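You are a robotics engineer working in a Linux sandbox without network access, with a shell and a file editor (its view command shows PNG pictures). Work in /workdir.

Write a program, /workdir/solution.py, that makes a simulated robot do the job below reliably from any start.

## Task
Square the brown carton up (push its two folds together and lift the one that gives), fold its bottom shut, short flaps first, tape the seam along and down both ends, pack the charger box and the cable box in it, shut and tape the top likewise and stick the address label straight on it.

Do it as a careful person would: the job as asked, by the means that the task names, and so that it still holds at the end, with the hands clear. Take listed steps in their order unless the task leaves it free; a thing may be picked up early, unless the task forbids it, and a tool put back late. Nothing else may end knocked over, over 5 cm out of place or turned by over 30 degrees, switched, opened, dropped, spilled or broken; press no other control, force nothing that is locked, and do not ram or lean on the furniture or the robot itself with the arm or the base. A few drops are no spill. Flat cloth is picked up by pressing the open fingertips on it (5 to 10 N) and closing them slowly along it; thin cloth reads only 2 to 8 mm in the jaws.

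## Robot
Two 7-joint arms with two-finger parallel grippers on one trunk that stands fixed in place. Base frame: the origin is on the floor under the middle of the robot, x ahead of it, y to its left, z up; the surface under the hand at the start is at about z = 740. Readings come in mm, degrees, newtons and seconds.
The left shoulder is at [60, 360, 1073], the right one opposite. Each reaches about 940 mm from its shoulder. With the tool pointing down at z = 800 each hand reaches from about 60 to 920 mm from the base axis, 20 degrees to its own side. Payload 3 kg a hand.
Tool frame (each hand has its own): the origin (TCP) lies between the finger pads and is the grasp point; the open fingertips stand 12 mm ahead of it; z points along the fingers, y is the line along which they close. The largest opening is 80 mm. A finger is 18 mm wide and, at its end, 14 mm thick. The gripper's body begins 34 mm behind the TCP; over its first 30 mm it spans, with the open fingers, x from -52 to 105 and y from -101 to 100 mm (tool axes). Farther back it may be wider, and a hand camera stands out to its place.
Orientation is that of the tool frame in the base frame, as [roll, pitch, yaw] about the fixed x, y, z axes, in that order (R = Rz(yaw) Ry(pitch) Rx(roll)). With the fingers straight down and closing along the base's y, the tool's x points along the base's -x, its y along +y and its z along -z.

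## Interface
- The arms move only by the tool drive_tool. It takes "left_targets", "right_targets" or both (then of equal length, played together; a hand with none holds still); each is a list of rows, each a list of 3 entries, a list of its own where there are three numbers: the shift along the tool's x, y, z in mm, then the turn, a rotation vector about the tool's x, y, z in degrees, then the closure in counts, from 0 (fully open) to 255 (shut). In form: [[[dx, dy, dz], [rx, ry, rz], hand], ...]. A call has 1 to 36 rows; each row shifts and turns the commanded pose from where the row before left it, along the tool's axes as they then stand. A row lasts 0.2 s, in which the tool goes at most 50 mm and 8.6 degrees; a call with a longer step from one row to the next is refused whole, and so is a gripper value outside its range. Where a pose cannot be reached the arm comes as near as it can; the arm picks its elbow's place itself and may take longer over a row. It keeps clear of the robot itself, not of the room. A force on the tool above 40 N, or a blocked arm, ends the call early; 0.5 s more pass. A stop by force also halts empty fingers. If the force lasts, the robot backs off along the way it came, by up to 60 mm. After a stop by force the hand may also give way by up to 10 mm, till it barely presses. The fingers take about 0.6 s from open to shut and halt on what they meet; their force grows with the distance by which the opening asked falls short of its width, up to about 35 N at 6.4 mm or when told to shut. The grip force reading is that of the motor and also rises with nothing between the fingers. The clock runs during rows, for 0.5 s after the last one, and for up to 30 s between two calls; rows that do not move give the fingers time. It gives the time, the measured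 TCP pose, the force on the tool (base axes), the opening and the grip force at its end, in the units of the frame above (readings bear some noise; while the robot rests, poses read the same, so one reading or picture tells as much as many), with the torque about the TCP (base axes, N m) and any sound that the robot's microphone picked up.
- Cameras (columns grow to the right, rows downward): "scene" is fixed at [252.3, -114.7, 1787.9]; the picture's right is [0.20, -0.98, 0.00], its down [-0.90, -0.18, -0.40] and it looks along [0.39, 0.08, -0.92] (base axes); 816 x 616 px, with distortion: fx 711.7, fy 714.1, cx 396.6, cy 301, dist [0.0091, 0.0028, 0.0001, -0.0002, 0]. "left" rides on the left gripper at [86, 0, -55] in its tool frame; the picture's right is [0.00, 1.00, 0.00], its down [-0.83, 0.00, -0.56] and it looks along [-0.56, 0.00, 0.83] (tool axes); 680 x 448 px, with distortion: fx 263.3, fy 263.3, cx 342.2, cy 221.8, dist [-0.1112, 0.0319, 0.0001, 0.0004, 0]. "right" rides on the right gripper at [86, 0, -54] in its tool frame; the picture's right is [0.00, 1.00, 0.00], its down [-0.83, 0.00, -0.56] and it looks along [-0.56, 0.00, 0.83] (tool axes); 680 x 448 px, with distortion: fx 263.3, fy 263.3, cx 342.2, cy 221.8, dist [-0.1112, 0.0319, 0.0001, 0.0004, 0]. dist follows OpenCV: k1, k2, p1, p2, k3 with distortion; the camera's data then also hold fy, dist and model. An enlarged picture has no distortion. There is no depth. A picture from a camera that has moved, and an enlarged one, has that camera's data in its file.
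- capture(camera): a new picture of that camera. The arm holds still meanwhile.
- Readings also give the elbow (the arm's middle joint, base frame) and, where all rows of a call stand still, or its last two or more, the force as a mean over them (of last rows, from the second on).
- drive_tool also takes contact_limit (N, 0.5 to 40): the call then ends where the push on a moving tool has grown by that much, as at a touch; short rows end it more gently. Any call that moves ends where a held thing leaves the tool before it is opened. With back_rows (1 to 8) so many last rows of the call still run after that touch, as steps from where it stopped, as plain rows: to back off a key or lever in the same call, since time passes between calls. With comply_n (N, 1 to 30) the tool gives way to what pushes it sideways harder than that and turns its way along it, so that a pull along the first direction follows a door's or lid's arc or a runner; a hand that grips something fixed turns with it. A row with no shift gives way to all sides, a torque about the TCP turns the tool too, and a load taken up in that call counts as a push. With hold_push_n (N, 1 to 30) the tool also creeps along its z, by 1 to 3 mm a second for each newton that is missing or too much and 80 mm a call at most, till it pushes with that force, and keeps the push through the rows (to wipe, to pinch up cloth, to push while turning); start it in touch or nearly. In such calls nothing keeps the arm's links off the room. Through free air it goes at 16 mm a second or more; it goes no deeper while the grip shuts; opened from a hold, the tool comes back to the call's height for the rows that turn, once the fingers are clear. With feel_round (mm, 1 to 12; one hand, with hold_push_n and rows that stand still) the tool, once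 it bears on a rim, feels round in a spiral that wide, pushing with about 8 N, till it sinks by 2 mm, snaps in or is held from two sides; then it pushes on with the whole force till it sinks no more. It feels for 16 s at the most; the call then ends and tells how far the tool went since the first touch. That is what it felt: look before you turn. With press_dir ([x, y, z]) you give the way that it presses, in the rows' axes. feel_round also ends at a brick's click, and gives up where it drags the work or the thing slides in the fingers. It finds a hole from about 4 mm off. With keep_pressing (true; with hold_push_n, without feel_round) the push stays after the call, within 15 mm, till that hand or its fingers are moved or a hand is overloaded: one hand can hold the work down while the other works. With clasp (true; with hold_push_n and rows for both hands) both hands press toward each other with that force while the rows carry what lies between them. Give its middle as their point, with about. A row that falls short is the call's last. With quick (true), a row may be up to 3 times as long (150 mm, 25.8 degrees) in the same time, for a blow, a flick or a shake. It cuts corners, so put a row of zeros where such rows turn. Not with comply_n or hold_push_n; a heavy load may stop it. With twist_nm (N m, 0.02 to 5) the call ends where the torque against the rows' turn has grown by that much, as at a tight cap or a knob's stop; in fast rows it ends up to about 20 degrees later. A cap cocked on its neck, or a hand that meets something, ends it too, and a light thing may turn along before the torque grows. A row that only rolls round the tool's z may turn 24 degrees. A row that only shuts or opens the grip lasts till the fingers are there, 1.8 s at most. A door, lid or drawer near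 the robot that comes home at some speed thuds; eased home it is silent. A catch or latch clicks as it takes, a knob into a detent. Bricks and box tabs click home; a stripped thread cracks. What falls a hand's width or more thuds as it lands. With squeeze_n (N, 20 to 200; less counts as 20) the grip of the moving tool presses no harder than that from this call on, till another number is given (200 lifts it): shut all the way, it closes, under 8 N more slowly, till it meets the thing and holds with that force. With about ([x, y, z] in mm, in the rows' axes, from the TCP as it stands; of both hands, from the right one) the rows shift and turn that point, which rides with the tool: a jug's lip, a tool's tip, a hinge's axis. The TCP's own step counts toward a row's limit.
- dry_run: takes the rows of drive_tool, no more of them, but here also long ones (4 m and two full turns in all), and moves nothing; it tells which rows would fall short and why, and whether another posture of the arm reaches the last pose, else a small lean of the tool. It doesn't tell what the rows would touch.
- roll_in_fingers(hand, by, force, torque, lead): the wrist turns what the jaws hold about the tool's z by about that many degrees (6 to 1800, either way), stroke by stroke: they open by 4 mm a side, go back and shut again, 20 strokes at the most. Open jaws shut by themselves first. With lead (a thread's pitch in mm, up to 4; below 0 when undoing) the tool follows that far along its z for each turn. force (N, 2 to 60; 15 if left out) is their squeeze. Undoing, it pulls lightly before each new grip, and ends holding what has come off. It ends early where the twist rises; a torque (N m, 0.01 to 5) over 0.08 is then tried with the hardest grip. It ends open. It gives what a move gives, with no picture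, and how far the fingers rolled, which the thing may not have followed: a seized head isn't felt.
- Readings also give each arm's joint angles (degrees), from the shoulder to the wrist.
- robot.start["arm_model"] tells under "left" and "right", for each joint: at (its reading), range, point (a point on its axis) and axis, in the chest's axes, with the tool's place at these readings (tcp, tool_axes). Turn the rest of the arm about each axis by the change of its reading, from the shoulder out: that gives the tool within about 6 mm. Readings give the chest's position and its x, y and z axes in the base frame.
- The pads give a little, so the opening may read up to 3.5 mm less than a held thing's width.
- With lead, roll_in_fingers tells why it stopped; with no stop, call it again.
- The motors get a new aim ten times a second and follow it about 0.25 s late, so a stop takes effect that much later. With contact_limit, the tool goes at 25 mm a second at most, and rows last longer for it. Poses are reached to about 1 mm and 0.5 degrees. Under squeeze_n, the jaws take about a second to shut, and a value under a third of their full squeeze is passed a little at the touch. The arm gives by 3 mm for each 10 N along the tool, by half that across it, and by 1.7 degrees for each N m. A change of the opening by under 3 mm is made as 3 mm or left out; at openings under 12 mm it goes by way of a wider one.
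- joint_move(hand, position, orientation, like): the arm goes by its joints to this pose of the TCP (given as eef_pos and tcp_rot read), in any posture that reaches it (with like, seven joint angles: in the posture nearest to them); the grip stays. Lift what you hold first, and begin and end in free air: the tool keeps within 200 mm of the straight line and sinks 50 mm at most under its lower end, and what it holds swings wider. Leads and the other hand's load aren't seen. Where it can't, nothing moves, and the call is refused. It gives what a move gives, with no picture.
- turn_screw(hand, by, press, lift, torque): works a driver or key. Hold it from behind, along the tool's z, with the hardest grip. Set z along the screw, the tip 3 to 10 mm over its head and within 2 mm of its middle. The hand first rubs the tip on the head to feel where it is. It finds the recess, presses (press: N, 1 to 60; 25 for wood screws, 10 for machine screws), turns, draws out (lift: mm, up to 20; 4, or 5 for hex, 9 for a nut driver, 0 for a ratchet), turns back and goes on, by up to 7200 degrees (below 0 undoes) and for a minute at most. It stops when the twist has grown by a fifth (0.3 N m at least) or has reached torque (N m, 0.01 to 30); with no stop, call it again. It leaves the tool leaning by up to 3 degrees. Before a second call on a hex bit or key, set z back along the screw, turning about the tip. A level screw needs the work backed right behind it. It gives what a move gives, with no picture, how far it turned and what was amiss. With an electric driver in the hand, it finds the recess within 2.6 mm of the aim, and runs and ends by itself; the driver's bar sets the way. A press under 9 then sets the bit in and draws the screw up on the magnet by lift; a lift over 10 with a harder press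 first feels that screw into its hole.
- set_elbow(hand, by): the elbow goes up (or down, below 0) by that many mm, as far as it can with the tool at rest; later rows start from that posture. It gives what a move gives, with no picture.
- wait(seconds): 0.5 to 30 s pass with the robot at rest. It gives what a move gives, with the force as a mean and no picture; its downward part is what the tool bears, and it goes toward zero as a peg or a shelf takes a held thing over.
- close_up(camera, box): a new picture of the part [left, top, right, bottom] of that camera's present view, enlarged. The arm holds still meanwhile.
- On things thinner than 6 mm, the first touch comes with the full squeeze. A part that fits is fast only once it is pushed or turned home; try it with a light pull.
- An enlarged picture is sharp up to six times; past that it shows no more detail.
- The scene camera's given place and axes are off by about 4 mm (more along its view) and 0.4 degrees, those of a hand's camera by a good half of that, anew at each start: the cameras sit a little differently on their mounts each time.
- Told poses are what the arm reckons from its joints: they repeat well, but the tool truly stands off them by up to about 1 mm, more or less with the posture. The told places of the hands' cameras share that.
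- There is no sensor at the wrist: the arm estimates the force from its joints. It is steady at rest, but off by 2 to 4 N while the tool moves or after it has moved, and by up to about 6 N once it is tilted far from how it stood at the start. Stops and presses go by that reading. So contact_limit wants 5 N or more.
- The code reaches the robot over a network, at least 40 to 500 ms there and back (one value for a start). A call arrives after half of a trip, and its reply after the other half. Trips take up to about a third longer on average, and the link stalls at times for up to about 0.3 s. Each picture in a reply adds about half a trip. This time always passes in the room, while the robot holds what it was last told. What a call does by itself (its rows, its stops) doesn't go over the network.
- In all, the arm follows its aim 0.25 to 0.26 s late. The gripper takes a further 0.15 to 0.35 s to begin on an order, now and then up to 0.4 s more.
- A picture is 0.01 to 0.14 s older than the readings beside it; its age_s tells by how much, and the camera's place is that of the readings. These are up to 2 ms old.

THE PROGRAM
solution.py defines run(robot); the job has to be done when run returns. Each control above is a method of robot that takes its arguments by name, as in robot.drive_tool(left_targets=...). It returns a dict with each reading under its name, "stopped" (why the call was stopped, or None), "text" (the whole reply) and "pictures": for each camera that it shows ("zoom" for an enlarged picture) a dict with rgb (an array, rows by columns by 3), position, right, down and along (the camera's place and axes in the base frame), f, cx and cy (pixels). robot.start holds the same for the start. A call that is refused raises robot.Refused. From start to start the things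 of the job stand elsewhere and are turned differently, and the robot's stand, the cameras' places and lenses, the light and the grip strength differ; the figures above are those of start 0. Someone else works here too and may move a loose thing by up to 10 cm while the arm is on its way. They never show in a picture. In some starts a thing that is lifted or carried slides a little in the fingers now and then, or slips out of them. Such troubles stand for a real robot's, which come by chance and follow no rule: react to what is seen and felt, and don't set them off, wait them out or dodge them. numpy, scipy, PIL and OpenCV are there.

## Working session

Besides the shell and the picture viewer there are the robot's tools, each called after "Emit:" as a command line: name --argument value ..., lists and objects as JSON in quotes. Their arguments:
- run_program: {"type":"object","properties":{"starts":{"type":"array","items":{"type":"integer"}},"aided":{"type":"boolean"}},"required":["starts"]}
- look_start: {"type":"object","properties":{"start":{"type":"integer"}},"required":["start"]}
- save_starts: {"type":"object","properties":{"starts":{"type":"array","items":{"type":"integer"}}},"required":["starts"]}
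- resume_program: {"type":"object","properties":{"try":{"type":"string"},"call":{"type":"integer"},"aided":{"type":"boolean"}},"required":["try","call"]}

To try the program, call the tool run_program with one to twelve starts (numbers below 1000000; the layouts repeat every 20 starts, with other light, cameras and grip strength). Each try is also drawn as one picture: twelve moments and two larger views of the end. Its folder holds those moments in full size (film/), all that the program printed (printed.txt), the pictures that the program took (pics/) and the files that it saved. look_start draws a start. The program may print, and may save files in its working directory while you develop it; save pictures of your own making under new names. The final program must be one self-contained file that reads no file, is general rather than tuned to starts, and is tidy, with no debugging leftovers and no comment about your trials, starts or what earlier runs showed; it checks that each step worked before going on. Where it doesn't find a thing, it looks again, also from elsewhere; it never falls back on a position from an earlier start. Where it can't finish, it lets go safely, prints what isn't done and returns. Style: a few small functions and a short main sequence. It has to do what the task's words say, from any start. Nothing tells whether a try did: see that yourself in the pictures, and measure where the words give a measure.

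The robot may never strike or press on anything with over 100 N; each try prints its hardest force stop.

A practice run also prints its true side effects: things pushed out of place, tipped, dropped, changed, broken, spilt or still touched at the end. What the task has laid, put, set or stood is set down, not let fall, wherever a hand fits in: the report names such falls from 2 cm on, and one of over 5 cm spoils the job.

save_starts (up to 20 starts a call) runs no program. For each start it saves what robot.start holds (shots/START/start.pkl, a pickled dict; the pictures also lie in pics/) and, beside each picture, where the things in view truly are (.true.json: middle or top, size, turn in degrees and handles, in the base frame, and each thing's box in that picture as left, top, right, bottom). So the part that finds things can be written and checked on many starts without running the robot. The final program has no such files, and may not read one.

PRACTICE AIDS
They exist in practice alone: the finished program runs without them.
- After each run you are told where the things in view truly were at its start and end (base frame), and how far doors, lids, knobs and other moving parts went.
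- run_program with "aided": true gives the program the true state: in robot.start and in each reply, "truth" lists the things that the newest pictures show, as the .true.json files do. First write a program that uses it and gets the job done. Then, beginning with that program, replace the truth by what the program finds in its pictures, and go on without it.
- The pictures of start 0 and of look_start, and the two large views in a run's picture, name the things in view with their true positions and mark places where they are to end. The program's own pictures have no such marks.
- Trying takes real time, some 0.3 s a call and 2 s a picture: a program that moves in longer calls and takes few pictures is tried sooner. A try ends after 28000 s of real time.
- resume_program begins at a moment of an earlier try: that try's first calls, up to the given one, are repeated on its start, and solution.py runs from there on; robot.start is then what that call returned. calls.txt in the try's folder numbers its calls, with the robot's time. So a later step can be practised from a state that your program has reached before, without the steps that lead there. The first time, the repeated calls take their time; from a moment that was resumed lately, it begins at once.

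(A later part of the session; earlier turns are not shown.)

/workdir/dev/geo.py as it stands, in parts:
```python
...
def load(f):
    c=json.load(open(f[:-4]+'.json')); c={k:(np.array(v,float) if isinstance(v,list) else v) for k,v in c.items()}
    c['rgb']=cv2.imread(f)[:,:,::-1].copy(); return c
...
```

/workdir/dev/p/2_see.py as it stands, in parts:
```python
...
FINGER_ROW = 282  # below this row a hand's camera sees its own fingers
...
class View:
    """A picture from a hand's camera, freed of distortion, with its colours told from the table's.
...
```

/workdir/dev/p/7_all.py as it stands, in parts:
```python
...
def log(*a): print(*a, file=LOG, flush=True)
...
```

```bash
cd /workdir/dev; sed -n 1,380p p/3_steps.py
```

```text
# ---------------------------------------------------------------- pressing and sliding

def bear_down(arms, hand, force, free=0.0):
    """Lowers a hand in small steps till it presses with about that force, and tells by how much."""
    depth = 0.0
    while arms.lift(hand) - free < force - 3:
        step = min(4, 0.28 * (force + free - arms.lift(hand)))
        depth += step
        if depth > 28:
            raise Hitch('there is nothing to press on')
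        arms.move(rest=2, **{hand: shifted(arms.aim[hand], -step * Z)})
    return depth


def slide_under(arms, hand, gap, start, *path):
    """Presses the fingertips on a thing and takes it along over the table."""
    with suppress(OutOfReach):  # the arm reaches farther lower down
        arms.fly(gap=gap, **{hand: shifted(start, 110 * Z)})
    arms.move(step=30, rest=1, **{hand: shifted(start, 45 * Z)})
    free = arms.lift(hand)
    arms.move(rest=1, **{hand: [shifted(start, height * Z) for height in (25, 12, 5, 0)]})
    depth = bear_down(arms, hand, 14, free)
    arms.move(step=15, turn=4, rest=1, **{hand: [shifted(pose, -depth * Z) for pose in path]})
    arms.move(**{hand: shifted(path[-1], 110 * Z)})


# ---------------------------------------------------------------- the two small boxes

def pick_box(arms, hand, name, box, offset, pitch, depth):
    """Takes a box `depth` under its top and `offset` along it, and lifts it. The camera is on its u side."""
    _, width, height = box_size(name, box)
    grasp = tool_pose(box.at(offset, 0, height - depth), box.u * sin(pitch) - Z * cos(pitch), box.u)
    arms.fly(gap=min(80, width + 24), **{hand: shifted(grasp, 100 * Z)})
    if arms.lower(hand, grasp, 50) > 2:
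        raise Hitch(f'the fingers do not get round the {name} box')
    confirm(arms, [hand], name, box)
    arms.jaws(hand, 0)
    arms.put_back[hand] = lambda: set_box_down(arms, hand, grasp)
    if abs(arms.opening(hand) - width) > 6:
        raise Hitch(f'the {name} box is not in the jaws')
    arms.move(step=25, **{hand: shifted(grasp, 90 * Z)})
    return grasp


def set_box_down(arms, hand, pose, above=90.0):
    arms.fly(**{hand: shifted(pose, above * Z)})
    if arms.lower(hand, pose, 30) > 25:
        raise Hitch('something is in the way of the box')
    arms.jaws(hand, arms.opening(hand) + 17)
    arms.move(step=30, **{hand: shifted(pose, above * Z)})


def lay_box_flat(arms, hand, name, box, spot):
    """Takes a box that stands on end, stands it aslant and lets it pivot in the jaws till it lies at the spot."""
    thickness, _, length = box_size(name, box)
    pick_box(arms, hand, name, box.facing(180), 0, -30, 16)
    edge = spot.at(length / 2)
    first, *path = [tool_pose(edge + spin(spot.v, -angle) @ (thickness / 2 * spot.u + (length - 16) * Z), -Z, spot.u)
                    for angle in range(30, 91, 4)]
    arms.fly(**{hand: shifted(first, 80 * Z)})
    arms.lower(hand, first)
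    arms.move(rest=1, **{hand: path})
    arms.jaws(hand, 80)
    arms.move(step=30, **{hand: shifted(path[-1], 110 * Z)})


def grasp_room(box, offset, label):
    """How far the hand's body and camera would stay from the label feeder at this grasp."""
    points = [box.at(offset + side, across) for side in (-19, 19) for across in (-101, -60, 60, 101)]
    points += [box.at(offset + 107), box.at(offset - 52)]
    local = np.array([[(p - label.at(14)) @ label.u, (p - label.at(14)) @ label.v] for p in points])
    return (np.abs(local) - [72, 60]).max(axis=1).min()


def pull_box(arms, hand, name, box, label):
    """Draws a box that cannot be taken where it lies toward the robot, along the side of the label feeder."""
    spot = max((Place(box.x, box.y, yaw) for yaw in range(90, 271, 15)),
               key=lambda place: min(grasp_room(place, 0, label), 25) - 5 * place.u[0])
    start = tool_pose(box.at(up=box_size(name, box)[2]), X * sin(10) - Z * cos(10), spot.u, (0, 0, 12))
    slide_under(arms, hand, 0, start, shifted(start, -80 * label.u))
    raise Hitch(f'the {name} box had to be drawn nearer first')


def park_box(arms, seen):
    """Moves a box that is still in the way to the left, to the spot that the other one leaves free."""
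    for name in BOXES:
        seen[name] = look(arms, 'left', name, Place(520, 180, 0), farther=260) or seen[name]
    choices = [(name, other, spot) for name, other in itertools.permutations(BOXES) for spot in PARKING
               if not any(seen[name].facing(180).is_at(place, 15, 15) for place in PARKING)]
    if not choices:
        return
    name, _, spot = max(choices, key=lambda choice: seen[choice[1]].distance(choice[2]))
    hand = 'left' if reach('left', seen[name].at()) < max(770, reach('right', seen[name].at())) else 'right'
    if hand == 'right':
        arms.fly(left=(HOME['left'] + 260 * Y, DOWN))
    box = seen[name] = locate(arms, hand, name, seen[name])
    grasps = [(box.turned(flip), offset) for flip in (0, 180) for offset in (0, -15, 15, -30, 30)]
    box, offset = max(grasps, key=lambda grasp: min(grasp_room(*grasp, seen['label']), 25)
                      - abs(grasp[1]) / 10 - 12 * grasp[0].u[0])
    if grasp_room(box, offset, seen['label']) < 0 or reach(hand, box.at(offset)) > 775:
        pull_box(arms, hand, name, box, seen['label'])
    if box.shape == ON_END:
        lay_box_flat(arms, hand, name, box, spot)
    else:
        grasp = pick_box(arms, hand, name, box, offset, 0, 6)
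        set_box_down(arms, hand, tool_pose(spot.at(offset, 0, grasp[0][2] - TABLE), -Z, spot.u))
    arms.home('right')
    seen[name] = locate(arms, 'left', name, spot)
    if not seen[name].facing(180).is_at(spot, 15, 15):
        raise Hitch(f'the {name} box is not where it was set down')
    arms.home('left')


def pack_box(arms, seen, name, on=None):
    """Lays a box crosswise in the carton, on its floor or on the other box.

    The hand's body stays above the rim, so a box that has to go deeper is held by one
    end, slanting, and is let go when its other end is down.
    """
    floor = TOP_UP - SHORT_HINGE + CARD / 2 + (box_size(on, seen[on])[2] if on else 0)
    carton = seen['carton'] = locate(arms, 'left', 'open', seen['carton'], TOP_UP)
    if snap(arms, 'left').has_inside(name, seen[name], carton, floor):
        return
    box = look(arms, 'left', name, seen[name])
    if not box or box.y - carton.y < 250:
        carton = slide_carton(arms, seen, TOP_UP, RIGHT_SIDING)
    box = seen[name] = locate(arms, 'left', name, box or seen[name]).facing(180)
    if grasp_room(box, -47, seen['label']) < 0:
        pull_box(arms, 'left', name, box, seen['label'])
    if box.shape == ON_END:
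        spot = max(PARKING, key=seen['cable'].distance) if name == 'charger' else min(PARKING, key=box.distance)
        lay_box_flat(arms, 'left', name, box, spot)
        box = seen[name] = locate(arms, 'left', name, spot).facing(180)
    length, _, height = box_size(name, box)
    level = max(floor + height + 2, TOP_UP + SHORT_HINGE - 33)
    lever = length / 2 + 22 if on else length - 10
    slant = next(a for a in range(60) if lever * sin(a) + (height + 2) * cos(a) >= level - floor - 0.01)
    grasp = pick_box(arms, 'left', name, box, length / 2 - lever, slant + 6, -1)
    arms.move(left=shifted(grasp, 240 * Z))
    set_box_down(arms, 'left', tool_pose(carton.at(0, -10, level), carton.v * sin(6) - Z * cos(6), carton.v), 200)
    if not snap(arms, 'left').has_inside(name, box, carton, floor):
        raise Hitch(f'the {name} box is not in the carton')


# ---------------------------------------------------------------- squaring and turning the carton

def close_in(arms, pairs, kind, carton, middle=0.0):
    """Brings both hands up to the carton by feel, and looks whether it is still there."""
    arms.both(pairs, step=10, contact_limit=12)
    confirm(arms, HANDS, kind, carton, middle)


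def slide_path(place, goal, point, camera):
    """The poses of a hand that holds a thing from above, shifts it to the goal and turns it there.

    The hand's camera points `camera` degrees off the thing's long way, or the opposite way.
    """
    turn = np.clip(wrap(goal.yaw - place.yaw), -90, 90)
    halfway = place.yaw + turn / 2
    camera = 255 + wrap(halfway + camera - 255, 180) - halfway
    places = [place] + [Place(goal.x, goal.y, place.yaw + part) for part in np.linspace(0, turn, 2 + int(abs(turn) / 8))]
    return [tool_pose(spot.at(*point), -Z, heading(spot.yaw + camera)) for spot in places]


def drag(arms, carton, goal, top=7.0, camera=90):
    """Slides the carton over the table under the right hand's open fingertips."""
    slide_under(arms, 'right', 80, *slide_path(carton, goal, (0, 0, top + 12), camera))


def bring(arms, seen, name, kind, goal, slide):
    """Slides the flat carton or the tape gun till it lies at the goal."""
    for _ in range(7):
        place = seen[name] = locate(arms, 'right', kind, seen[name])
        if place.is_at(goal, 15, 6) and place.shape != ON_EDGE:
            return place
        slide(arms, place, goal)
        seen[name] = goal
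    raise Hitch(f'the {name} does not follow the fingers')


def check_cameras(arms, seen):
    flat = bring(arms, seen, 'carton', 'flat', FLAT_STATION, drag)
    arms.home('right')
    calibrate(arms, 'left', flat)
    arms.home('left')
    calibrate(arms, 'right', flat)


def square_up(arms, seen):
    """Pushes the two folds together and lifts the right one, far past square, so that it stays."""
    tube = seen['carton'].shape and locate(arms, 'right', 'tube', seen['carton'])
    if not tube or tube.shape[0] < 10:
        seen['carton'] = seen['carton'].shaped()
        flat = bring(arms, seen, 'carton', 'flat', FLAT_STATION, drag)
        tube = Place(*flat.at(-70)[:2], flat.yaw, 2)
    seen['carton'] = tube
    u, edge, first = tube.u, (-9, 0, 12), tube.shape[0]

    def opened(angle, off=0.0, up=0.0):
        """The right hand follows its fold; the left leans back from the rising wall and then gives way."""
        tilt = np.interp(angle, [25, 45], [2, 30])
        push = np.interp(angle, [8, 25, 45, 78, 100, 112], [11, 3, 4, 2, -38, -170]) - off
        rise = np.interp(angle, [20, 35, 82, 95, 112], [1.6, 3, 3, 40, 100]) + 18 * sin(tilt)
        left = tool_pose(tube.at(push - HALF_LENGTH, 0, rise + up), u * sin(tilt) - Z * cos(tilt), -u, edge)
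        push = np.interp(angle, [8, 25, 45, 65, 80, 100, 125], [11, 6, 4, 3.5, 5, 5, 2]) - off
        return left, shifted(on_fold(angle, push), up * Z)

    def on_fold(angle, push):
        hinge = tube.at(HALF_LENGTH, 0, CARD + np.interp(angle, [2, 12], [0.8, 0]))
        return tool_pose(hinge + (2 * HALF_WIDTH - push) * (u * cos(angle) + Z * sin(angle)), -Z, u, edge)

    left, right = opened(first, 23, 120)
    arms.fly(left=left, right=right, gap=50)
    close_in(arms, [opened(first, 23)], 'tube', tube)
    arms.both([opened(first)], step=3, rest=1)
    angles = np.interp(np.arange(1, 41), [0, 8, 16, 24, 32, 40], [2, 16, 45, 80, 110, 133])
    for part in np.split(angles, [24]):
        arms.both([opened(max(angle, first)) for angle in part])
    arms.robot.wait(seconds=8)
    arms.move(right=[on_fold(angle, np.interp(angle, [90, 120], [-4, 0])) for angle in np.linspace(130, 78, 14)])
    arms.both([(shifted(arms.aim['left'], 160 * Z), shifted(arms.aim['right'], 70 * u + 110 * Z))])
    arms.home('left')
    tube = seen['carton'] = locate(arms, 'right', 'tube', tube)
    if abs(tube.shape[0] - 90) > 15:
        raise Hitch('the carton does not stay square')


def tip_over(arms, seen, after, start, end, axis, half, outline, rolls, leans, skew=0.0):
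    """Clasps the carton between the fingertips of both hands and turns it about `axis`, to stand at `after`.

    The clasp goes from `start` to above `end`. `outline` holds the carton's corners as seen
    from the clasp; `rolls` and `leans` are the hands' first and last roll and lean.
    """
    def clasp(point, part, gap):
        turn = spin(axis, part * (rolls[1] - rolls[0]))
        lean = np.interp(part, [0, 1], leans)
        turn = turn @ spin(np.cross(axis, Z), skew)
        camera = turn @ spin(axis, rolls[0]) @ Z
        return [tool_pose(point + side * axis * (half + gap + 9 * abs(sin(lean))),
                          -side * turn @ axis * cos(lean) - camera * sin(lean), camera, (0, 0, 12))
                for side in (1, -1)]

    def carried(part, lift):
        point = start + (end - start) * part
        point[2] = TABLE + lift - min((spin(axis, part * (rolls[1] - rolls[0])) @ c)[2] for c in outline)
        return point

    left, right = clasp(start + 130 * Z, 0, 60)
    arms.fly(left=left, right=right, gap=50)
    close_in(arms, [clasp(start, 0, 40), clasp(start, 0, 12)], 'tube' if seen['carton'].shape else 'shut',
             seen['carton'], BOTTOM_UP)
    arms.both([clasp(start, 0, -6)], step=4, rest=1)
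    turning = [clasp(carried(part, 8), part, -6) for part in np.linspace(0, 1, 1 + (rolls[1] - rolls[0]) // 5)]
    arms.both(turning[:-7])
    seen['carton'] = after  # from here on it would land that way up
    arms.both(turning[-7:])
    arms.both([clasp(carried(1, -1), 1, -6)], step=4, rest=1)
    arms.both([clasp(carried(1, -1), 1, 12)], step=6)
    arms.both([clasp(carried(1, 50), 1, 30), clasp(carried(1, 170), 1, 80)])
    arms.home()


def stand_bottom_up(arms, seen):
    if len(seen['carton'].shape) == 1:
        tube = seen['carton'] = locate(arms, 'right', 'tube', seen['carton'])
        skew = 90 - tube.shape[0]
        grip = tube.at(97 * sin(skew) / cos(skew), -15, 100)
        outline = [tube.v * (along + 15) + Z * (up - 100) for along in (-122, 122) for up in (0, 143)]
        middle = FLAP_STATION.at() + CLEAR_OF_FEEDER
        middle += tube.u * ((grip - middle) @ tube.u)
        tip_over(arms, seen, Place(*middle[:2], tube.yaw + 180, 0, 0), grip, middle + 28 * tube.v,
                 -tube.u, HALF_LENGTH + CARD, outline, (-30, 60), (15, 5), skew)
    seen['carton'] = locate(arms, 'left', 'open', seen['carton'], BOTTOM_UP)


def turn_over(arms, seen):
    if not seen['carton'].shape:
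        carton = slide_carton(arms, seen, BOTTOM_UP, TAPE_STATION)
        outline = [carton.u * along + Z * (up - 105) for along in (-103, 103) for up in (0, BOTTOM_UP + TOP_UP)]
        middle = carton.at() + CLEAR_OF_FEEDER
        tip_over(arms, seen, Place(*middle[:2], carton.yaw, 0, 0), carton.at(up=105), middle,
                 carton.v, HALF_WIDTH + CARD, outline, (-180, 0), (-15, 15))
    seen['carton'] = locate(arms, 'left', 'open', seen['carton'], TOP_UP)


# ---------------------------------------------------------------- flaps

def on_flap(hinge, out, angle, radius, off=0.0):
    """A point `off` outside a flap's inner face; the flap's angle is 0 upright and 90 shut."""
    return hinge + radius * (Z * cos(angle) - out * sin(angle)) + off * (out * cos(angle) + Z * sin(angle))


def fingertip(point, out, tilt, edge):
    """The pose of a hand that leans outward by `tilt`, with an edge of its fingertips on `point`."""
    return tool_pose(point, -out * sin(tilt) - Z * cos(tilt), out * cos(tilt) - Z * sin(tilt), (edge, 0, 12))


def hinges(carton, middle, long):
    """For the left hand and the right: the middle of its flap's hinge, and the way out from there."""
    out, half, up = (carton.v, HALF_WIDTH, LONG_HINGE) if long else (carton.u, HALF_LENGTH, SHORT_HINGE)
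    return [(carton.at(up=middle + up) + side * half * out, side * out) for side in (1, -1)]


def spread_flaps(arms, seen, middle, long):
    """Bends two opposite flaps outward, so that they stay out of the way."""
    carton = seen['carton'] = locate(arms, 'left', 'open', seen['carton'], middle)
    far = -95 if long else -60

    def pair(angle, radius, tilt, off):
        return [fingertip(on_flap(hinge, out, angle, radius, off), out, tilt, 9)
                for hinge, out in hinges(carton, middle, long)]

    left, right = pair(0, 150, 35, 40)
    arms.fly(left=left, right=right, gap=0)
    close_in(arms, [pair(0, 100, 35, -15), pair(0, 50, 35, -22)], 'open', carton, middle)
    arms.both([pair(angle, 50, np.interp(angle, [-90, -20], [5, 35]), np.interp(angle, [-30, 0], [0, -15]))
               for angle in np.linspace(0, far, 9)[1:]] + [pair(far + 35, 60, 5, -5), pair(-30, 170, 5, 0)])
    arms.home()
    expected = carton.shaped(far / 2, 0) if long else carton.shaped(carton.shape[0], far / 2)
    carton = seen['carton'] = locate(arms, 'left', 'open', expected, middle)
    if carton.shape[0 if long else 1] > far / 4:
        raise Hitch('the flaps do not stay open')


def fold_short_flaps(arms, seen, middle):
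    """Folds the short flaps in, far past shut, so that they stay shut."""
    carton = seen['carton'] = locate(arms, 'left', 'open', seen['carton'], middle)
    if carton.distance(FLAP_STATION) > 70:
        carton = slide_carton(arms, seen, middle, FLAP_STATION)
    first = -80

    def pair(angle, lift=0.0):
        def point(hinge, out):
            if angle < 0:
                return on_flap(hinge, out, angle, FLAP, CARD) - 20 * Z
            return on_flap(hinge, out, angle, np.interp(angle, [80, 100], [50, 32]), CARD)
        return [fingertip(point(hinge, out) + lift * Z, out, np.interp(angle, [90, 140], [10, 0]),
                          np.interp(angle, [75, 85], [-9, 9])) for hinge, out in hinges(carton, middle, False)]

    left, right = pair(first, 90)
    arms.fly(left=left, right=right, gap=0)
    close_in(arms, [pair(first)], 'open', carton, middle)
    arms.both([pair(angle) for angle in np.r_[np.arange(first + 9, 165, 9.3), 168]], rest=13)
    arms.both([pair(150), pair(120), pair(90, 5), pair(30, 90)])
    arms.home()
    seen['carton'] = locate(arms, 'left', 'open', carton.shaped(carton.shape[0], 90), middle)
    if seen['carton'].shape[1] < 30:
        raise Hitch('the short flaps do not stay shut')


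def swing(arms, seen, middle, goal):
    """Pinches a spread long flap with the right hand and slides the carton round to `goal`."""
    carton = seen['carton'] = locate(arms, 'left', 'open', seen['carton'], middle)
    arms.home('left')
    hinge, out = hinges(carton, middle, True)[1]
    point = on_flap(hinge, out, carton.shape[0], 54, CARD / 2)
    up = on_flap(0, out, carton.shape[0], 1)
    grasp = tool_pose(point, -up, -carton.u)
    arms.fly(right=tool_pose(point + 120 * Z, -Z, -carton.u), gap=50)
    arms.move(right=[shifted(grasp, 30 * up + 8 * Z), grasp], step=10, contact_limit=12)
    confirm(arms, ['right'], 'open', carton, middle)
    arms.jaws('right', 0)
    if not 1 < arms.opening('right') < 7:
        raise Hitch('the flap is not in the jaws')
    turn = wrap(goal.yaw - carton.yaw)
    arms.move(rest=1, right=[(carton.at(up=1) + (goal.at() - carton.at()) * part
                              + spin(Z, turn * part) @ (point - carton.at()), spin(Z, turn * part) @ grasp[1])
                             for part in np.linspace(0, 1, 14)[1:]])
    arms.jaws('right', 50)
    point, axes = arms.aim['right']
    arms.move(right=(point - 30 * axes[:, 2] + 8 * Z, axes))
    arms.fly(right=tool_pose(point + 120 * Z, -Z, axes[:, 0]))
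    arms.home('right')
    seen['carton'] = locate(arms, 'left', 'open', Place(goal.x, goal.y, goal.yaw, *carton.shape), middle)
    if not seen['carton'].is_at(goal, 22, 8):
        raise Hitch('the carton did not follow the hand')
```

```bash
cd /workdir/dev; sed -n 380,730p p/3_steps.py; cat p/4_main.py; cat build.sh
```

```text
def on_top(carton, middle, along, across, up, side=1):
    """The pose of a fingertip on the shut flaps, the hand leaning far out to its side."""
    return fingertip(carton.at(along, across, middle + TOP_UP + up), side * carton.v, 55, 9)


def fold_long_flaps(arms, seen, middle):
    """Shuts the long flaps and leaves the left hand pressing on the seam."""
    carton = seen['carton']
    first = min(carton.shape[0], 20) - 12

    def pair(angle, gap=0.0, lift=0.0):
        poses = []
        for (hinge, out), last in zip(hinges(carton, middle, True), (48, 34)):
            hinge = hinge + HOLD * carton.u
            point = (on_flap(hinge, out, angle, FLAP, CARD) - 20 * Z if angle < 0 else
                     on_flap(hinge, out, angle, np.interp(angle, [0, 40, 90], [51, 49, last]), CARD))
            poses.append(fingertip(point + gap * out + lift * Z, out, np.interp(angle, [0, 80], [0, 55]),
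                                   np.interp(angle, [40, 65], [-9, 9])))
        return poses

    left, right = pair(first, 15, 100)
    arms.fly(left=left, right=right, gap=0)
    close_in(arms, [pair(first, 15)], 'open', carton, middle)
    arms.both([pair(angle) for angle in np.linspace(first, 92, 16)])
    seen['carton'] = carton.shaped(*FOLDED)
    arms.move(left=[on_top(carton, middle, HOLD, across, up) for across, up in ((22, 2), (-6, 2), (-6, -7))],
              right=on_top(carton, middle, HOLD, -36, -3, -1), step=8, rest=1)
    arms.move(right=[on_top(carton, middle, HOLD, -50, 20, -1), on_top(carton, middle, HOLD, -140, 130, -1)])
    bear_down(arms, 'left', 21)
    arms.home('right')


def hold_beside_seam(arms, seen, middle):
    """Leaves the left hand pressing on a carton that is taped in part: on the tape itself it would slip."""
    carton = seen['carton']
    arms.fly(left=on_top(carton, middle, HOLD, 55, 90), gap=0)
    arms.move(left=[on_top(carton, middle, HOLD, 38, up) for up in (20, 6)], step=10, contact_limit=12)
    arms.move(left=on_top(carton, middle, HOLD, 38, -5), rest=1)
    bear_down(arms, 'left', 21)


# ---------------------------------------------------------------- tape

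def gun_grasp(gun, up=0.0):
    return tool_pose(gun.at(*GUN_GRIP) + up * Z, -Z, -gun.u)


def gun_rising(angle):
    """The hand's pose as the gun stands up on its nose: held level, it would sag in the jaws."""
    nose, turn = GUN_STATION.at(*GUN_NOSE), spin(heading(GUN_STATION.yaw + 25), angle)
    point, axes = gun_grasp(GUN_STATION, 2)
    return nose + turn @ (point - nose), turn @ axes


def grip_gun(arms, gun, grasp, squeeze, width=22):
    with suppress(OutOfReach):
        arms.fly(right=shifted(grasp, 120 * Z), gap=min(width + 48, 80))
    if arms.lower('right', grasp, 60) > 2:
        raise Hitch('the fingers do not get round the tape gun')
    if gun.shape != ON_EDGE:
        confirm(arms, ['right'], 'gun', gun)
    arms.jaws('right', 0, squeeze_n=squeeze)
    arms.put_back['right'] = lambda: None
    if abs(arms.opening('right') - width) > 4 + width / 20:
        arms.jaws('right', 80)
        raise Hitch('the tape gun is not in the jaws')


def take_gun(arms, seen):
    """Grips the lying gun. Where it lay is kept as its "gun rest" for as long as it is away from there."""
    gun = seen['gun'] = locate(arms, 'right', 'gun', seen['gun'])
    if gun.tipped():
        raise Hitch('the tape gun does not lie the right way up')
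    grip_gun(arms, gun, gun_grasp(gun), 30)
    if handle_angle(arms) < -30:
        arms.jaws('right', 70)
        raise Hitch('the end of the handle is not under the camera')
    seen.setdefault('gun rest', gun)
    arms.put_back['right'] = lambda: lower_gun(arms, seen)
    return gun


def raise_gun(arms, seen):
    """Takes the gun, stands it up and tells how far it has sagged in the jaws, in degrees."""
    gun = take_gun(arms, seen)
    level = handle_angle(arms)
    arms.move(right=[gun_grasp(gun, 2), gun_grasp(GUN_STATION, 2)], step=20, turn=5)
    seen['gun'] = GUN_STATION
    arms.move(right=[gun_rising(angle) for angle in range(5, 71, 5)] + [shifted(gun_rising(70), 35 * Z)], step=25)
    return handle_angle(arms) - level


def lower_gun(arms, seen):
    arms.move(right=shifted(gun_rising(70), 45 * Z), step=35, turn=6)
    arms.move(right=[shifted(gun_rising(70), 25 * Z), shifted(gun_rising(66), 8 * Z)]
              + [gun_rising(angle) for angle in range(60, -1, -5)], step=25)
    return_gun(arms, seen)


def return_gun(arms, seen):
    """Slides the held gun back to where it lay."""
    rest = seen['gun rest']
    arms.move(right=[gun_grasp(rest, 2), gun_grasp(rest)], step=20, turn=5)
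    arms.jaws('right', 70)
    arms.move(right=gun_grasp(rest, 150))
    confirm(arms, ['right'], 'gun', rest)
    seen['gun'] = seen.pop('gun rest')
    arms.home('right')


def slide_gun(arms, gun, goal):
    """Slides the gun by its handle, or by its roll where it stands on edge or the handle is too far off."""
    if gun.shape == ON_EDGE:
        return tip_gun(arms, gun, goal)
    if gun.at(-90)[0] > 690:
        return drag(arms, Place(*gun.at(38)[:2], 0), goal, 56, 0)
    start, *path = slide_path(gun, goal, (-90, GUN_GRIP[1] * (-1 if gun.tipped() else 1), GUN_GRIP[2]), 0)
    grip_gun(arms, gun, start, 30)
    arms.move(right=[shifted(pose, 2 * Z) for pose in path], step=20, turn=5)
    arms.jaws('right', 70)
    arms.move(right=shifted(path[-1], 150 * Z))


def tip_gun(arms, gun, goal):
    """Takes a gun that stands on edge by its roll, slides it to the goal and tips it on to its side."""
    pitch = np.interp(reach('right', gun.at()), [710, 740, 780, 840], [20, 0, 0, 20 * gun.u[0]])  # off the raised nose
    grasp = tool_pose(gun.at(-12, 0, 95), gun.u * sin(pitch) - Z * cos(pitch), gun.facing(180).u)
    try:
        grip_gun(arms, gun, grasp, 30, 53)
    except Hitch:  # it leans, or its nose is in the way: the hand bears on it lightly and draws it over
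        way = goal.at() - gun.at(0, 80)
        arms.move(right=shifted(arms.aim['right'], 120 * way / np.linalg.norm(way)), step=6, hold_push_n=8)
        arms.aim['right'] = arms.pose('right')
        raise
    point, axes = shifted(grasp, goal.at() - gun.at() + 25 * gun.v)
    edge = goal.at()
    arms.move(right=[shifted(grasp, 2 * Z), (point + 2 * Z, axes)], step=20)
    arms.move(right=[(edge + spin(gun.u, angle) @ (point - edge), spin(gun.u, angle) @ axes)
                     for angle in range(0, 56, 5)])
    arms.jaws('right', 80)
    point, axes = arms.aim['right']
    arms.move(right=[(point - 35 * axes[:, 2], axes), (point - 50 * axes[:, 2] + 120 * Z, axes)], step=15)
    arms.home('right')


def flip_gun(arms, gun):
    """Lifts the upside-down gun lightly by the end of its handle, so that it swings nose down, and lays it over."""
    length = 278.0
    nose = gun.at(length - 128, -GUN_GRIP[1], 0)

    def swung(angle, pull, lean, way):
        """The hand's pose when the gun stands on its nose at that angle, with the camera toward the nose or away."""
        point = nose + gun.u * (pull - length * cos(angle)) + Z * (length * sin(angle) + GUN_GRIP[2] * cos(angle))
        return tool_pose(point, gun.u * sin(lean) - Z * cos(lean), way * gun.u)

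    grip_gun(arms, gun, swung(0, 0, 0, 1), 20)
    arms.move(right=[swung(angle, -angle / 2, 0, 1) for angle in range(5, 76, 5)], step=25)
    arms.move(right=shifted(swung(90, -100, 0, 1), 30 * Z), step=20)
    arms.fly(right=shifted(swung(90, -60, 0, -1), 30 * Z))
    arms.move(right=shifted(swung(90, -60, 50, -1), 30 * Z), turn=5)
    arms.move(right=[swung(angle, np.interp(angle, [0, 60, 85], [-30, 10, -10]), angle * 50 / 85, -1)
                     for angle in range(85, -1, -5)], step=20, rest=1)
    arms.jaws('right', 70)
    arms.move(right=shifted(arms.aim['right'], 150 * Z))


def recover_gun(arms, seen, middle):
    """Gets a gun that has slipped out of the hand back to where it lay, the right way up."""
    gun = look(arms, 'right', 'gun', Place(620, -280, 0), farther=200)
    if not gun or gun.distance(seen['carton']) < 290:
        slide_carton(arms, seen, middle, LEFT_SIDING)
        arms.home('left')
    seen['gun'] = gun or GUN_STATION
    gun = bring(arms, seen, 'gun', 'gun', GUN_STATION, slide_gun)
    if gun.tipped():
        flip_gun(arms, gun)
    take_gun(arms, seen)
    return_gun(arms, seen)


def slide_carton(arms, seen, middle, goal):
    """Moves the carton to the goal, by an open flap or by its shut or half shut ones."""
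    for _ in range(4):
        shape = seen['carton'].shape
        carton = locate(arms, 'left', 'open' if shape else 'shut', seen['carton'], middle)
        carton = seen['carton'] = carton.shaped(*shape) if shape == FOLDED else carton
        if carton.is_at(goal, 27, 10):
            return carton
        if carton.gapes():
            swing(arms, seen, middle, goal)
            continue
        arms.home('left')
        drag(arms, carton, goal, middle + TOP_UP, 0)
        arms.home('right')
        seen['carton'] = goal.shaped(*carton.shape)
    raise Hitch('the carton does not follow the fingers')


def roller_pose(carton, top, along, down, face, tilt, gap=0.0, wind=0.0):
    """The hand's pose that sets the gun's roller `gap` off the carton.

    `face` is the angle of the surface's normal: 0 on the far wall, 90 on top, 180 on the
    near wall. `tilt` is the angle from the way of travel along the top up to the gun's handle.
    Turning the hand on by `wind` pries the jaws apart, which presses the roller on like a spring.
    """
    normal = carton.u * cos(face) + Z * sin(face)
    roller = carton.at(along, 0, top - down) + normal * (ROLLER_RADIUS + gap)
    point, axes = tool_pose(roller, carton.v, Z * sin(tilt) - carton.u * cos(tilt), ROLLER)
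    return point, spin(carton.v, wind) @ axes


def lay_tape(arms, carton, middle, sag):
    """Rolls one strip up the far wall, along the seam and down the near wall, and cuts it."""
    top, end = middle + TOP_UP - 0.5, HALF_LENGTH + CARD
    far, upright, near, wind, low = 114, 92, 33, 11, top - 45
    track = Place(*carton.at(0, ROLLER[0] * sin(sag))[:2], carton.yaw)
    slid = 0.0  # how far the gun has slid out of the jaws

    def roll(*spots, step=10, aside=itertools.repeat(0)):
        poses = [roller_pose(track, top, *spot) for spot in spots]
        arms.move(right=[shifted(pose, slid * pose[1][:, 0] - off * track.v) for pose, off in zip(poses, aside)],
                  step=step, turn=6, rest=2)

    def hold(force, *spots):
        arms.move(left=[shifted(arms.aim['left'], 22 * Z)] + [on_top(carton, middle, *spot) for spot in spots],
                  step=15, rest=1)
        bear_down(arms, 'left', force)

    arms.heard = ''
    roll((30, low, 0, 40), (30, low, 0, far), (end, 48, 0, far, 22), (end, 48, 0, far, 22),
         step=40, aside=(330, 300, 140, 0))
    more = np.interp(arms.reply['right_grip_force'], [21, 29], [7, 1])  # weak jaws are a softer spring
    roll((end, 48, 0, far, -2), (end, 48, 0, far, -2, wind + more), (end, 14, 0, far, -2, wind + more), step=6)
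    if 'rip' not in arms.heard:
        raise Hitch('the tape does not stick')
    roll((end, 14, 0, far, 0), (end, 10, 0, far, 8), (end, 0, 45, 108, 17), (end - 15, 0, 90, upright, 21))
    free = arms.lift('right')
    roll((end - 15, 0, 90, upright, 12), step=4)
    gap = 12 - bear_down(arms, 'right', 13, free)
    slid = max(arms.pose('right')[0][2] - roller_pose(track, top, 0, 0, 90, upright, 1)[0][2], 0)
    gap -= slid
    roll((HOLD + 103, 0, 90, upright, gap))
    hold(16, (HOLD, 50, 15), (-10, 54, 12), (-10, 54, -6))
    gap -= bear_down(arms, 'right', 13, free)
    roll((8 - end, 0, 90, upright, gap))
    roll(*[(8 - end, 0, 90, tilt, gap + 2) for tilt in np.linspace(upright, near, 11)])
    hold(23, (40, -4, 12), (40, -4, -7))
    roll((-end, 0, 100, near, 8), (-end, 0, 135, near, 16), (-end, 28, 180, near, 15))
    roll((-end, 28, 180, near, -2), (-end, 28, 180, near, -2, -wind), (-end, 57, 180, near, -2, -wind), step=6)
    roll((-end, 57, 180, 55, -2, -wind), (-end, 57, 180, 55, 0))
    roll((-end, 57, 180, 55, 20), (-end, 15, 180, 82, 26), (30, low, 0, 70), step=40, aside=(0, 125, 300))
    arms.move(left=[on_top(carton, middle, 40, -4, 25), on_top(carton, middle, 40, 160, 150)])


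def shut_and_tape(arms, seen, middle):
    """Shuts the long flaps and tapes them while the left hand holds them down, then looks at the tape."""
    if 'gun rest' in seen:
        recover_gun(arms, seen, middle)
    carton = slide_carton(arms, seen, middle, TAPE_STATION)
    gaps = 20 if carton.gapes() else tape_gaps(arms, carton, middle)
    if gaps:
        (fold_long_flaps if gaps > 6 else hold_beside_seam)(arms, seen, middle)
        seen['carton'] = carton.shaped(*FOLDED)
        sag = raise_gun(arms, seen)
        if abs(sag) > 9:
            raise Hitch('the tape gun has slipped in the jaws')
        bear_down(arms, 'left', 21)
        lay_tape(arms, carton, middle, max(sag, 0))
        lower_gun(arms, seen)
        carton = locate(arms, 'left', 'shut', carton.shaped(), middle)
        if tape_gaps(arms, carton, middle):
            raise Hitch('the tape does not cover the seam and both ends')
    seen['carton'] = carton.shaped()
    arms.home('left')


# ---------------------------------------------------------------- label

def pick_label(arms, seen):
    """Pinches the end that stands out from the feeder, bending it up about its crease."""
    label = seen['label'] = locate(arms, 'left', 'label', seen['label'])
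    fingers = label.u * cos(50) - Z * sin(50)
    crease = label.at(LABEL_TAB - LABEL_LENGTH / 2, 0, FEEDER_HEIGHT + 1)
    grasp = tool_pose(crease - 32 * fingers, fingers, label.v)
    back = shifted(grasp, -25 * label.u)
    arms.fly(left=shifted(back, 130 * Z), gap=80)
    arms.move(left=shifted(back, 30 * Z))
    arms.move(left=[back, grasp], step=10, contact_limit=12)
    confirm(arms, ['left'], 'label', label)
    arms.jaws('left', 0)
    arms.move(left=[shifted(grasp, 25 * Z - 15 * label.u), shifted(grasp, 170 * Z - 50 * label.u)], step=15)


def lay_label(arms, seen, carton):
    """Lays the label along the seam; the right hand pins it while the left comes off its glue."""
    def lay(along, up, slope):
        fingers = carton.u * cos(slope) - Z * sin(slope)
        edge = carton.at(along - LABEL_LENGTH / 2, ASIDE, 2 * TOP_UP + up)
        return tool_pose(edge - 32 * fingers, fingers, carton.v)

    def pin(*spots):
        return [on_top(carton, TOP_UP, *spot, -1) for spot in spots]

    arms.home('left')
    arms.fly(right=on_top(carton, TOP_UP, 70, -70, 90, -1), gap=0)
    arms.move(right=pin((70, -55, 15), (70, -55, 5)), step=10, contact_limit=12)
    arms.move(right=pin((70, -55, -4)))
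    arms.fly(left=view_pose('left', carton.at(0, 150, 2 * TOP_UP), 400))
    confirm(arms, HANDS, 'shut', carton, TOP_UP)
    pick_label(arms, seen)
    arms.fly(left=lay(66, 130, 42), step=30)
    arms.move(left=lay(66, 70, 42), step=20, rest=2)
    arms.move(left=[lay(64, 55, 44), lay(48, 30, 55), lay(38, 0, 62)], step=5, rest=2)
    arms.move(right=pin((70, -55, 9), (48, 0, 9), (48, 0, -5)), step=12, rest=1)
    arms.jaws('left', 14)
    arms.move(left=[lay(14, 3, 62), lay(0, 3, 62)], step=4)
    arms.move(left=lay(0, 60, 62))
    arms.move(right=pin((48, 0, 9), (48, -40, 25), (70, -170, 150)))
    arms.home('right')
    return Place(*carton.at(0, ASIDE)[:2], carton.yaw)


def label_on(arms, carton):
    label = look(arms, 'left', 'label', carton, 2 * TOP_UP - FEEDER_HEIGHT)
    return label if label and label.distance(carton) < 55 else None


def stick_label(arms, seen):
    """Lays the label on unless it lies there already, presses it down all along and looks at it."""
    def press(along, up):
        return tool_pose(label.at(along, 0, 2 * TOP_UP + up), -Z, -label.u, (0, 0, 12))

    carton = slide_carton(arms, seen, TOP_UP, LABEL_STATION)
    label = label_on(arms, carton) or lay_label(arms, seen, carton)
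    arms.fly(left=press(45, 40), gap=36)
    arms.move(left=[press(along, up) for along in (45, 22, 0, -22, -45) for up in (10, 1, -3.5, -3.5, 10)], step=12)
    arms.move(left=press(-45, 150))
    carton = seen['carton'] = locate(arms, 'left', 'shut', carton, TOP_UP)
    label = label_on(arms, carton)
    arms.home('left')
    if not label or abs(wrap(label.yaw - carton.yaw, 180)) > 8:
        raise Hitch('the label does not lie straight on the carton')




# ---------------------------------------------------------------- the job

def attempt(arms, step, *details):
    """Does a step and tells whether it worked; after a hitch the hands draw back and it starts over."""
    for _ in range(9):
        try:
            step(arms, *details)
            return True
        except (Hitch, arms.robot.Refused) as hitch:
            print(f'{step.__name__}: {hitch}')
            arms.withdraw()
    return False


JOB = [
    ('finding the things', survey),
    ('moving one box out of the way', park_box),
    ('moving the other box out of the way', park_box),
    ('setting up the cameras', check_cameras),
    ('squaring the carton', square_up),
    ('standing it bottom up', stand_bottom_up),
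    ('opening the long bottom flaps', spread_flaps, BOTTOM_UP, True),
    ('folding the short bottom flaps', fold_short_flaps, BOTTOM_UP),
    ('turning it for the tape', swing, BOTTOM_UP, TAPE_STATION),
    ('shutting and taping the bottom', shut_and_tape, BOTTOM_UP),
    ('turning the carton over', turn_over),
    ('opening the long top flaps', spread_flaps, TOP_UP, True),
    ('turning it for packing', swing, TOP_UP, FLAP_STATION),
    ('opening the short top flaps', spread_flaps, TOP_UP, False),
    ('packing the charger box', pack_box, 'charger'),
    ('packing the cable box', pack_box, 'cable', 'charger'),
    ('folding the short top flaps', fold_short_flaps, TOP_UP),
    ('turning it for the tape again', swing, TOP_UP, TAPE_STATION),
    ('shutting and taping the top', shut_and_tape, TOP_UP),
    ('sticking the label on', stick_label)]


def run(robot):
    arms, seen = Arms(robot), {}
    for number, (_, step, *details) in enumerate(JOB):
        if not attempt(arms, step, seen, *details):
            print('Not done: ' + ', '.join(name for name, *_ in JOB[number:]) + '.')
            return
    print('The carton is packed, taped and labelled.')
#!/bin/bash
# build.sh [main file] [dev file]
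cd /workdir/dev/p
cat 5_dev.py 6_peek.py > 7_all.py
cat 1_base.py 2_see.py 3_steps.py ${1:-4_main.py} ${2-7_all.py} > /workdir/solution.py
python -m py_compile /workdir/solution.py && wc -l /workdir/solution.py
```

```bash
cd /workdir/dev; cat > t43.py <<'E'
from vtest import *
ims=[]
for f in sys.argv[1:]:
    r,n=f.split(':'); d=pickle.load(open(f'/workdir/runs/{r}/look_{int(n):03d}.pkl','rb')); v=View(d['pic'],d['offset'])
    rgb=cv2.undistort(d['pic']['rgb'],v.lens,d['pic']['dist'])[:FINGER_ROW]
    R,G,B=cv2.split(np.log(cv2.GaussianBlur(rgb.astype(np.float32),(0,0),0.7)+4))
    x=(B-G-v.tone[1])-(R-G-v.tone[0])
    row=[rgb[...,::-1]]
    im=np.zeros_like(rgb)
    for t,c in ((0.1,(90,0,0)),(0.15,(0,90,0)),(0.2,(0,200,200)),(0.25,(0,100,255)),(0.3,(255,255,255))): im[x>t]=c
    row.append(im)
    ims.append(np.hstack(row))
cv2.imwrite('/workdir/pics/m.png',np.vstack(ims))
E
python t43.py 074_start434:50 074_start434:31 074_start434:40 074_start434:45; grep -n "look\|Hitch\|GAVE" /workdir/runs/074_start434/log.txt | sed -n 1,80p | cut -c1-170 | tail -50
```

```text
101:#97 t156 look:1411 L[598,104,975] F[-1,1,0] T[-0.2,0.1,-0.2] o20.0 g0 q[10,15,16,114,-6,52,29]
103:#99 t160 look:1411 L[482,0,1219] F[0,3,0] T[-0.4,0.1,-0.0] o20.0 g0 q[17,-2,24,99,0,82,40]
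105:#101 t163 look:1411 L[598,108,974] F[-2,-1,0] T[-0.1,0.0,0.1] o20.0 g0 q[10,15,16,115,-5,51,28]
112:#108 t172 look:1411 L[430,181,1220] F[-2,3,0] T[-0.6,0.1,-0.2] o20.0 g0 q[5,-28,16,124,8,84,19]
114:#110 t175 look:1411 L[431,181,1216] F[-1,2,1] T[-0.3,-0.0,0.2] o20.0 g0 q[5,-28,16,124,8,83,18]
116:#112 t178 look:1411 L[598,108,975] F[1,3,-1] T[-0.3,0.3,0.0] o20.0 g0 q[6,15,21,115,-6,51,30]
118:#114 t181 look:1411 L[513,108,1220] F[0,1,0] T[-0.2,0.2,0.1] o20.0 g0 q[6,-9,22,106,3,82,26]
120:#116 t184 look:1411 L[597,108,975] F[-1,1,0] T[-0.4,0.2,0.2] o20.0 g0 q[6,15,20,115,-6,51,29]
122:#118 t188 look:1411 L[572,192,1221] F[0,2,-2] T[-0.2,0.2,-0.3] o20.0 g0 q[-1,-4,18,102,2,82,-53]
124:#120 t192 look:1411 L[601,106,975] F[0,2,0] T[-0.3,-0.1,0.1] o20.0 g0 q[4,16,22,114,-8,52,30]
126:#122 t197 look:1411 L[391,301,1221] F[0,1,0] T[-0.3,0.2,0.2] o20.0 g0 q[-1,-40,8,133,5,87,5]
128:#124 t200 look:1411 L[597,108,975] F[-1,2,1] T[0.0,0.3,-0.0] o20.0 g0 q[4,15,22,115,-7,52,30]
130:#126 t204 look:1411 L[594,300,1217] F[-1,1,-1] T[0.1,0.2,-0.0] o20.0 g0 q[-7,-6,13,104,1,79,5]
132:#128 t207 look:1411 L[597,105,975] F[-2,2,2] T[-0.4,0.1,0.0] o20.0 g0 q[5,15,21,115,-7,51,30]
134:#130 t210 look:1411 L[482,0,1218] F[-1,2,0] T[-0.2,0.3,-0.1] o20.0 g0 q[12,-2,28,99,0,82,40]
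136:#132 t214 look:1411 L[596,106,974] F[1,2,1] T[-0.3,0.3,0.1] o20.0 g0 q[3,15,23,115,-8,51,31]
143:#139 t225 look:1411 L[430,180,1221] F[1,2,0] T[-0.3,0.1,0.0] o20.0 g0 q[1,-29,20,124,9,84,17]
145:#141 t227 look:1411 L[430,180,1216] F[0,0,-1] T[-0.2,0.1,0.1] o20.0 g0 q[1,-29,20,124,9,83,17]
147:#143 t230 look:1411 L[597,107,975] F[0,2,1] T[-0.2,0.4,0.0] o20.0 g0 q[1,15,25,115,-8,51,31]
149:#145 t234 look:1411 L[513,107,1220] F[-1,2,2] T[-0.3,0.2,0.0] o20.0 g0 q[1,-9,26,106,4,82,26]
151:#147 t237 look:1411 L[596,108,974] F[0,2,0] T[-0.2,0.2,0.0] o20.0 g0 q[0,15,27,115,-9,51,31]
153:#149 t240 look:1411 L[572,191,1220] F[-1,2,-1] T[-0.5,0.0,-0.1] o20.0 g0 q[-8,-5,25,102,2,82,-54]
155:#151 t244 look:1411 L[601,105,975] F[-1,0,1] T[-0.1,0.0,0.1] o20.0 g0 q[2,16,25,114,-8,52,31]
157:#153 t248 look:1411 L[391,299,1220] F[2,0,1] T[0.0,0.4,0.0] o20.0 g0 q[-6,-41,11,134,8,87,2]
159:#155 t252 look:1411 L[598,107,977] F[0,2,-1] T[-0.0,0.1,-0.1] o20.0 g0 q[-1,16,28,115,-9,52,31]
161:#157 t257 look:1411 L[594,300,1217] F[-2,0,0] T[-0.1,-0.0,0.0] o20.0 g0 q[-13,-6,18,104,2,80,5]
163:#159 t261 look:1411 L[598,105,975] F[0,2,-1] T[-0.2,0.1,-0.1] o20.0 g0 q[-2,16,29,115,-10,51,32]
165:#161 t264 look:1411 L[482,0,1219] F[0,2,0] T[-0.3,0.3,0.0] o20.0 g0 q[4,-2,36,99,0,82,40]
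167:#163 t267 look:1411 L[597,106,975] F[0,2,0] T[-0.2,0.2,0.0] o20.0 g0 q[0,16,27,115,-9,52,31]
174:#170 t278 look:1411 L[432,178,1221] F[-1,2,0] T[-0.3,0.2,0.0] o20.0 g0 q[-5,-29,24,123,12,84,15]
176:#172 t280 look:1411 L[431,179,1215] F[0,1,2] T[-0.2,0.1,0.1] o20.0 g0 q[-5,-30,24,124,12,84,15]
178:#174 t284 look:1411 L[598,104,975] F[-1,2,-1] T[-0.4,0.2,-0.2] o20.0 g0 q[-4,16,31,114,-10,52,32]
180:#176 t288 look:1411 L[513,105,1221] F[-1,1,-1] T[0.0,0.2,0.0] o20.0 g0 q[-4,-9,31,105,5,82,26]
182:#178 t291 look:1411 L[596,107,975] F[-1,1,0] T[0.0,-0.0,-0.2] o20.0 g0 q[-6,16,33,115,-11,52,33]
184:#180 t294 look:1411 L[573,190,1221] F[-1,2,-1] T[-0.3,0.0,0.2] o20.0 g0 q[-15,-4,32,101,2,83,-54]
186:#182 t298 look:1411 L[602,104,975] F[-1,3,1] T[-0.6,0.2,0.1] o20.0 g0 q[-6,17,34,114,-12,52,34]
188:#184 t302 look:1411 L[391,298,1220] F[-2,0,1] T[-0.1,-0.1,-0.0] o20.0 g0 q[-11,-42,15,134,10,87,0]
190:#186 t306 look:1411 L[597,106,975] F[-1,2,0] T[-0.4,0.0,-0.0] o20.0 g0 q[-8,17,35,115,-12,52,34]
192:#188 t309 look:1411 L[594,299,1217] F[0,1,-1] T[-0.4,0.2,0.0] o20.0 g0 q[-20,-6,25,104,3,80,4]
194:#190 t312 look:1411 L[599,103,974] F[-4,2,0] T[-0.3,-0.0,-0.1] o20.0 g0 q[-8,17,36,114,-13,52,34]
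196:#192 t316 look:1411 L[482,0,1219] F[0,1,0] T[-0.5,0.4,-0.1] o20.0 g0 q[-2,-2,42,99,1,82,40]
198:#194 t319 look:1411 L[597,105,975] F[0,2,0] T[-0.3,0.3,-0.1] o20.0 g0 q[-9,17,36,115,-13,52,34]
205:#201 t329 look:1411 L[430,178,1221] F[1,3,0] T[-0.3,0.6,0.0] o20.0 g0 q[-12,-31,29,123,14,85,12]
207:#203 t331 look:1411 L[430,179,1216] F[0,2,1] T[-0.4,0.4,-0.0] o20.0 g0 q[-12,-31,29,124,15,84,12]
209:#205 t335 look:1411 L[598,105,976] F[-1,1,1] T[-0.2,0.2,0.1] o20.0 g0 q[-13,18,41,114,-15,52,36]
211:#207 t338 look:1411 L[513,105,1221] F[1,2,1] T[-0.3,0.3,0.0] o20.0 g0 q[-16,-10,41,105,7,83,24]
213:#209 t341 look:1411 L[597,107,975] F[-2,3,0] T[-0.3,0.1,0.0] o20.0 g0 q[-14,18,41,115,-15,52,36]
215:#211 t346 look:1411 L[573,189,1220] F[-1,3,1] T[-0.3,0.2,0.1] o20.0 g0 q[-25,-5,41,101,3,83,-54]
217:#213 t350 look:1411 L[601,103,974] F[-1,3,1] T[-0.4,0.2,0.1] o20.0 g0 q[-13,19,41,114,-16,52,36]
219:#215 t353 look:1411 L[391,298,1220] F[0,2,0] T[-0.2,0.2,-0.2] o20.0 g0 q[-18,-44,20,133,14,88,-4]Traceback (most recent call last):
  File "/workdir/dev/t43.py", line 4, in <module>
    r,n=f.split(':'); d=pickle.load(open(f'/workdir/runs/{r}/look_{int(n):03d}.pkl','rb')); v=View(d['pic'],d['offset'])
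                                    ~~~~^^^^^^^^^^^^^^^^^^^^^^^^^^^^^^^^^^^^^^^^^^^^^^^^^
FileNotFoundError: [Errno 2] No such file or directory: '/workdir/runs/074_start434/look_040.pkl'
```

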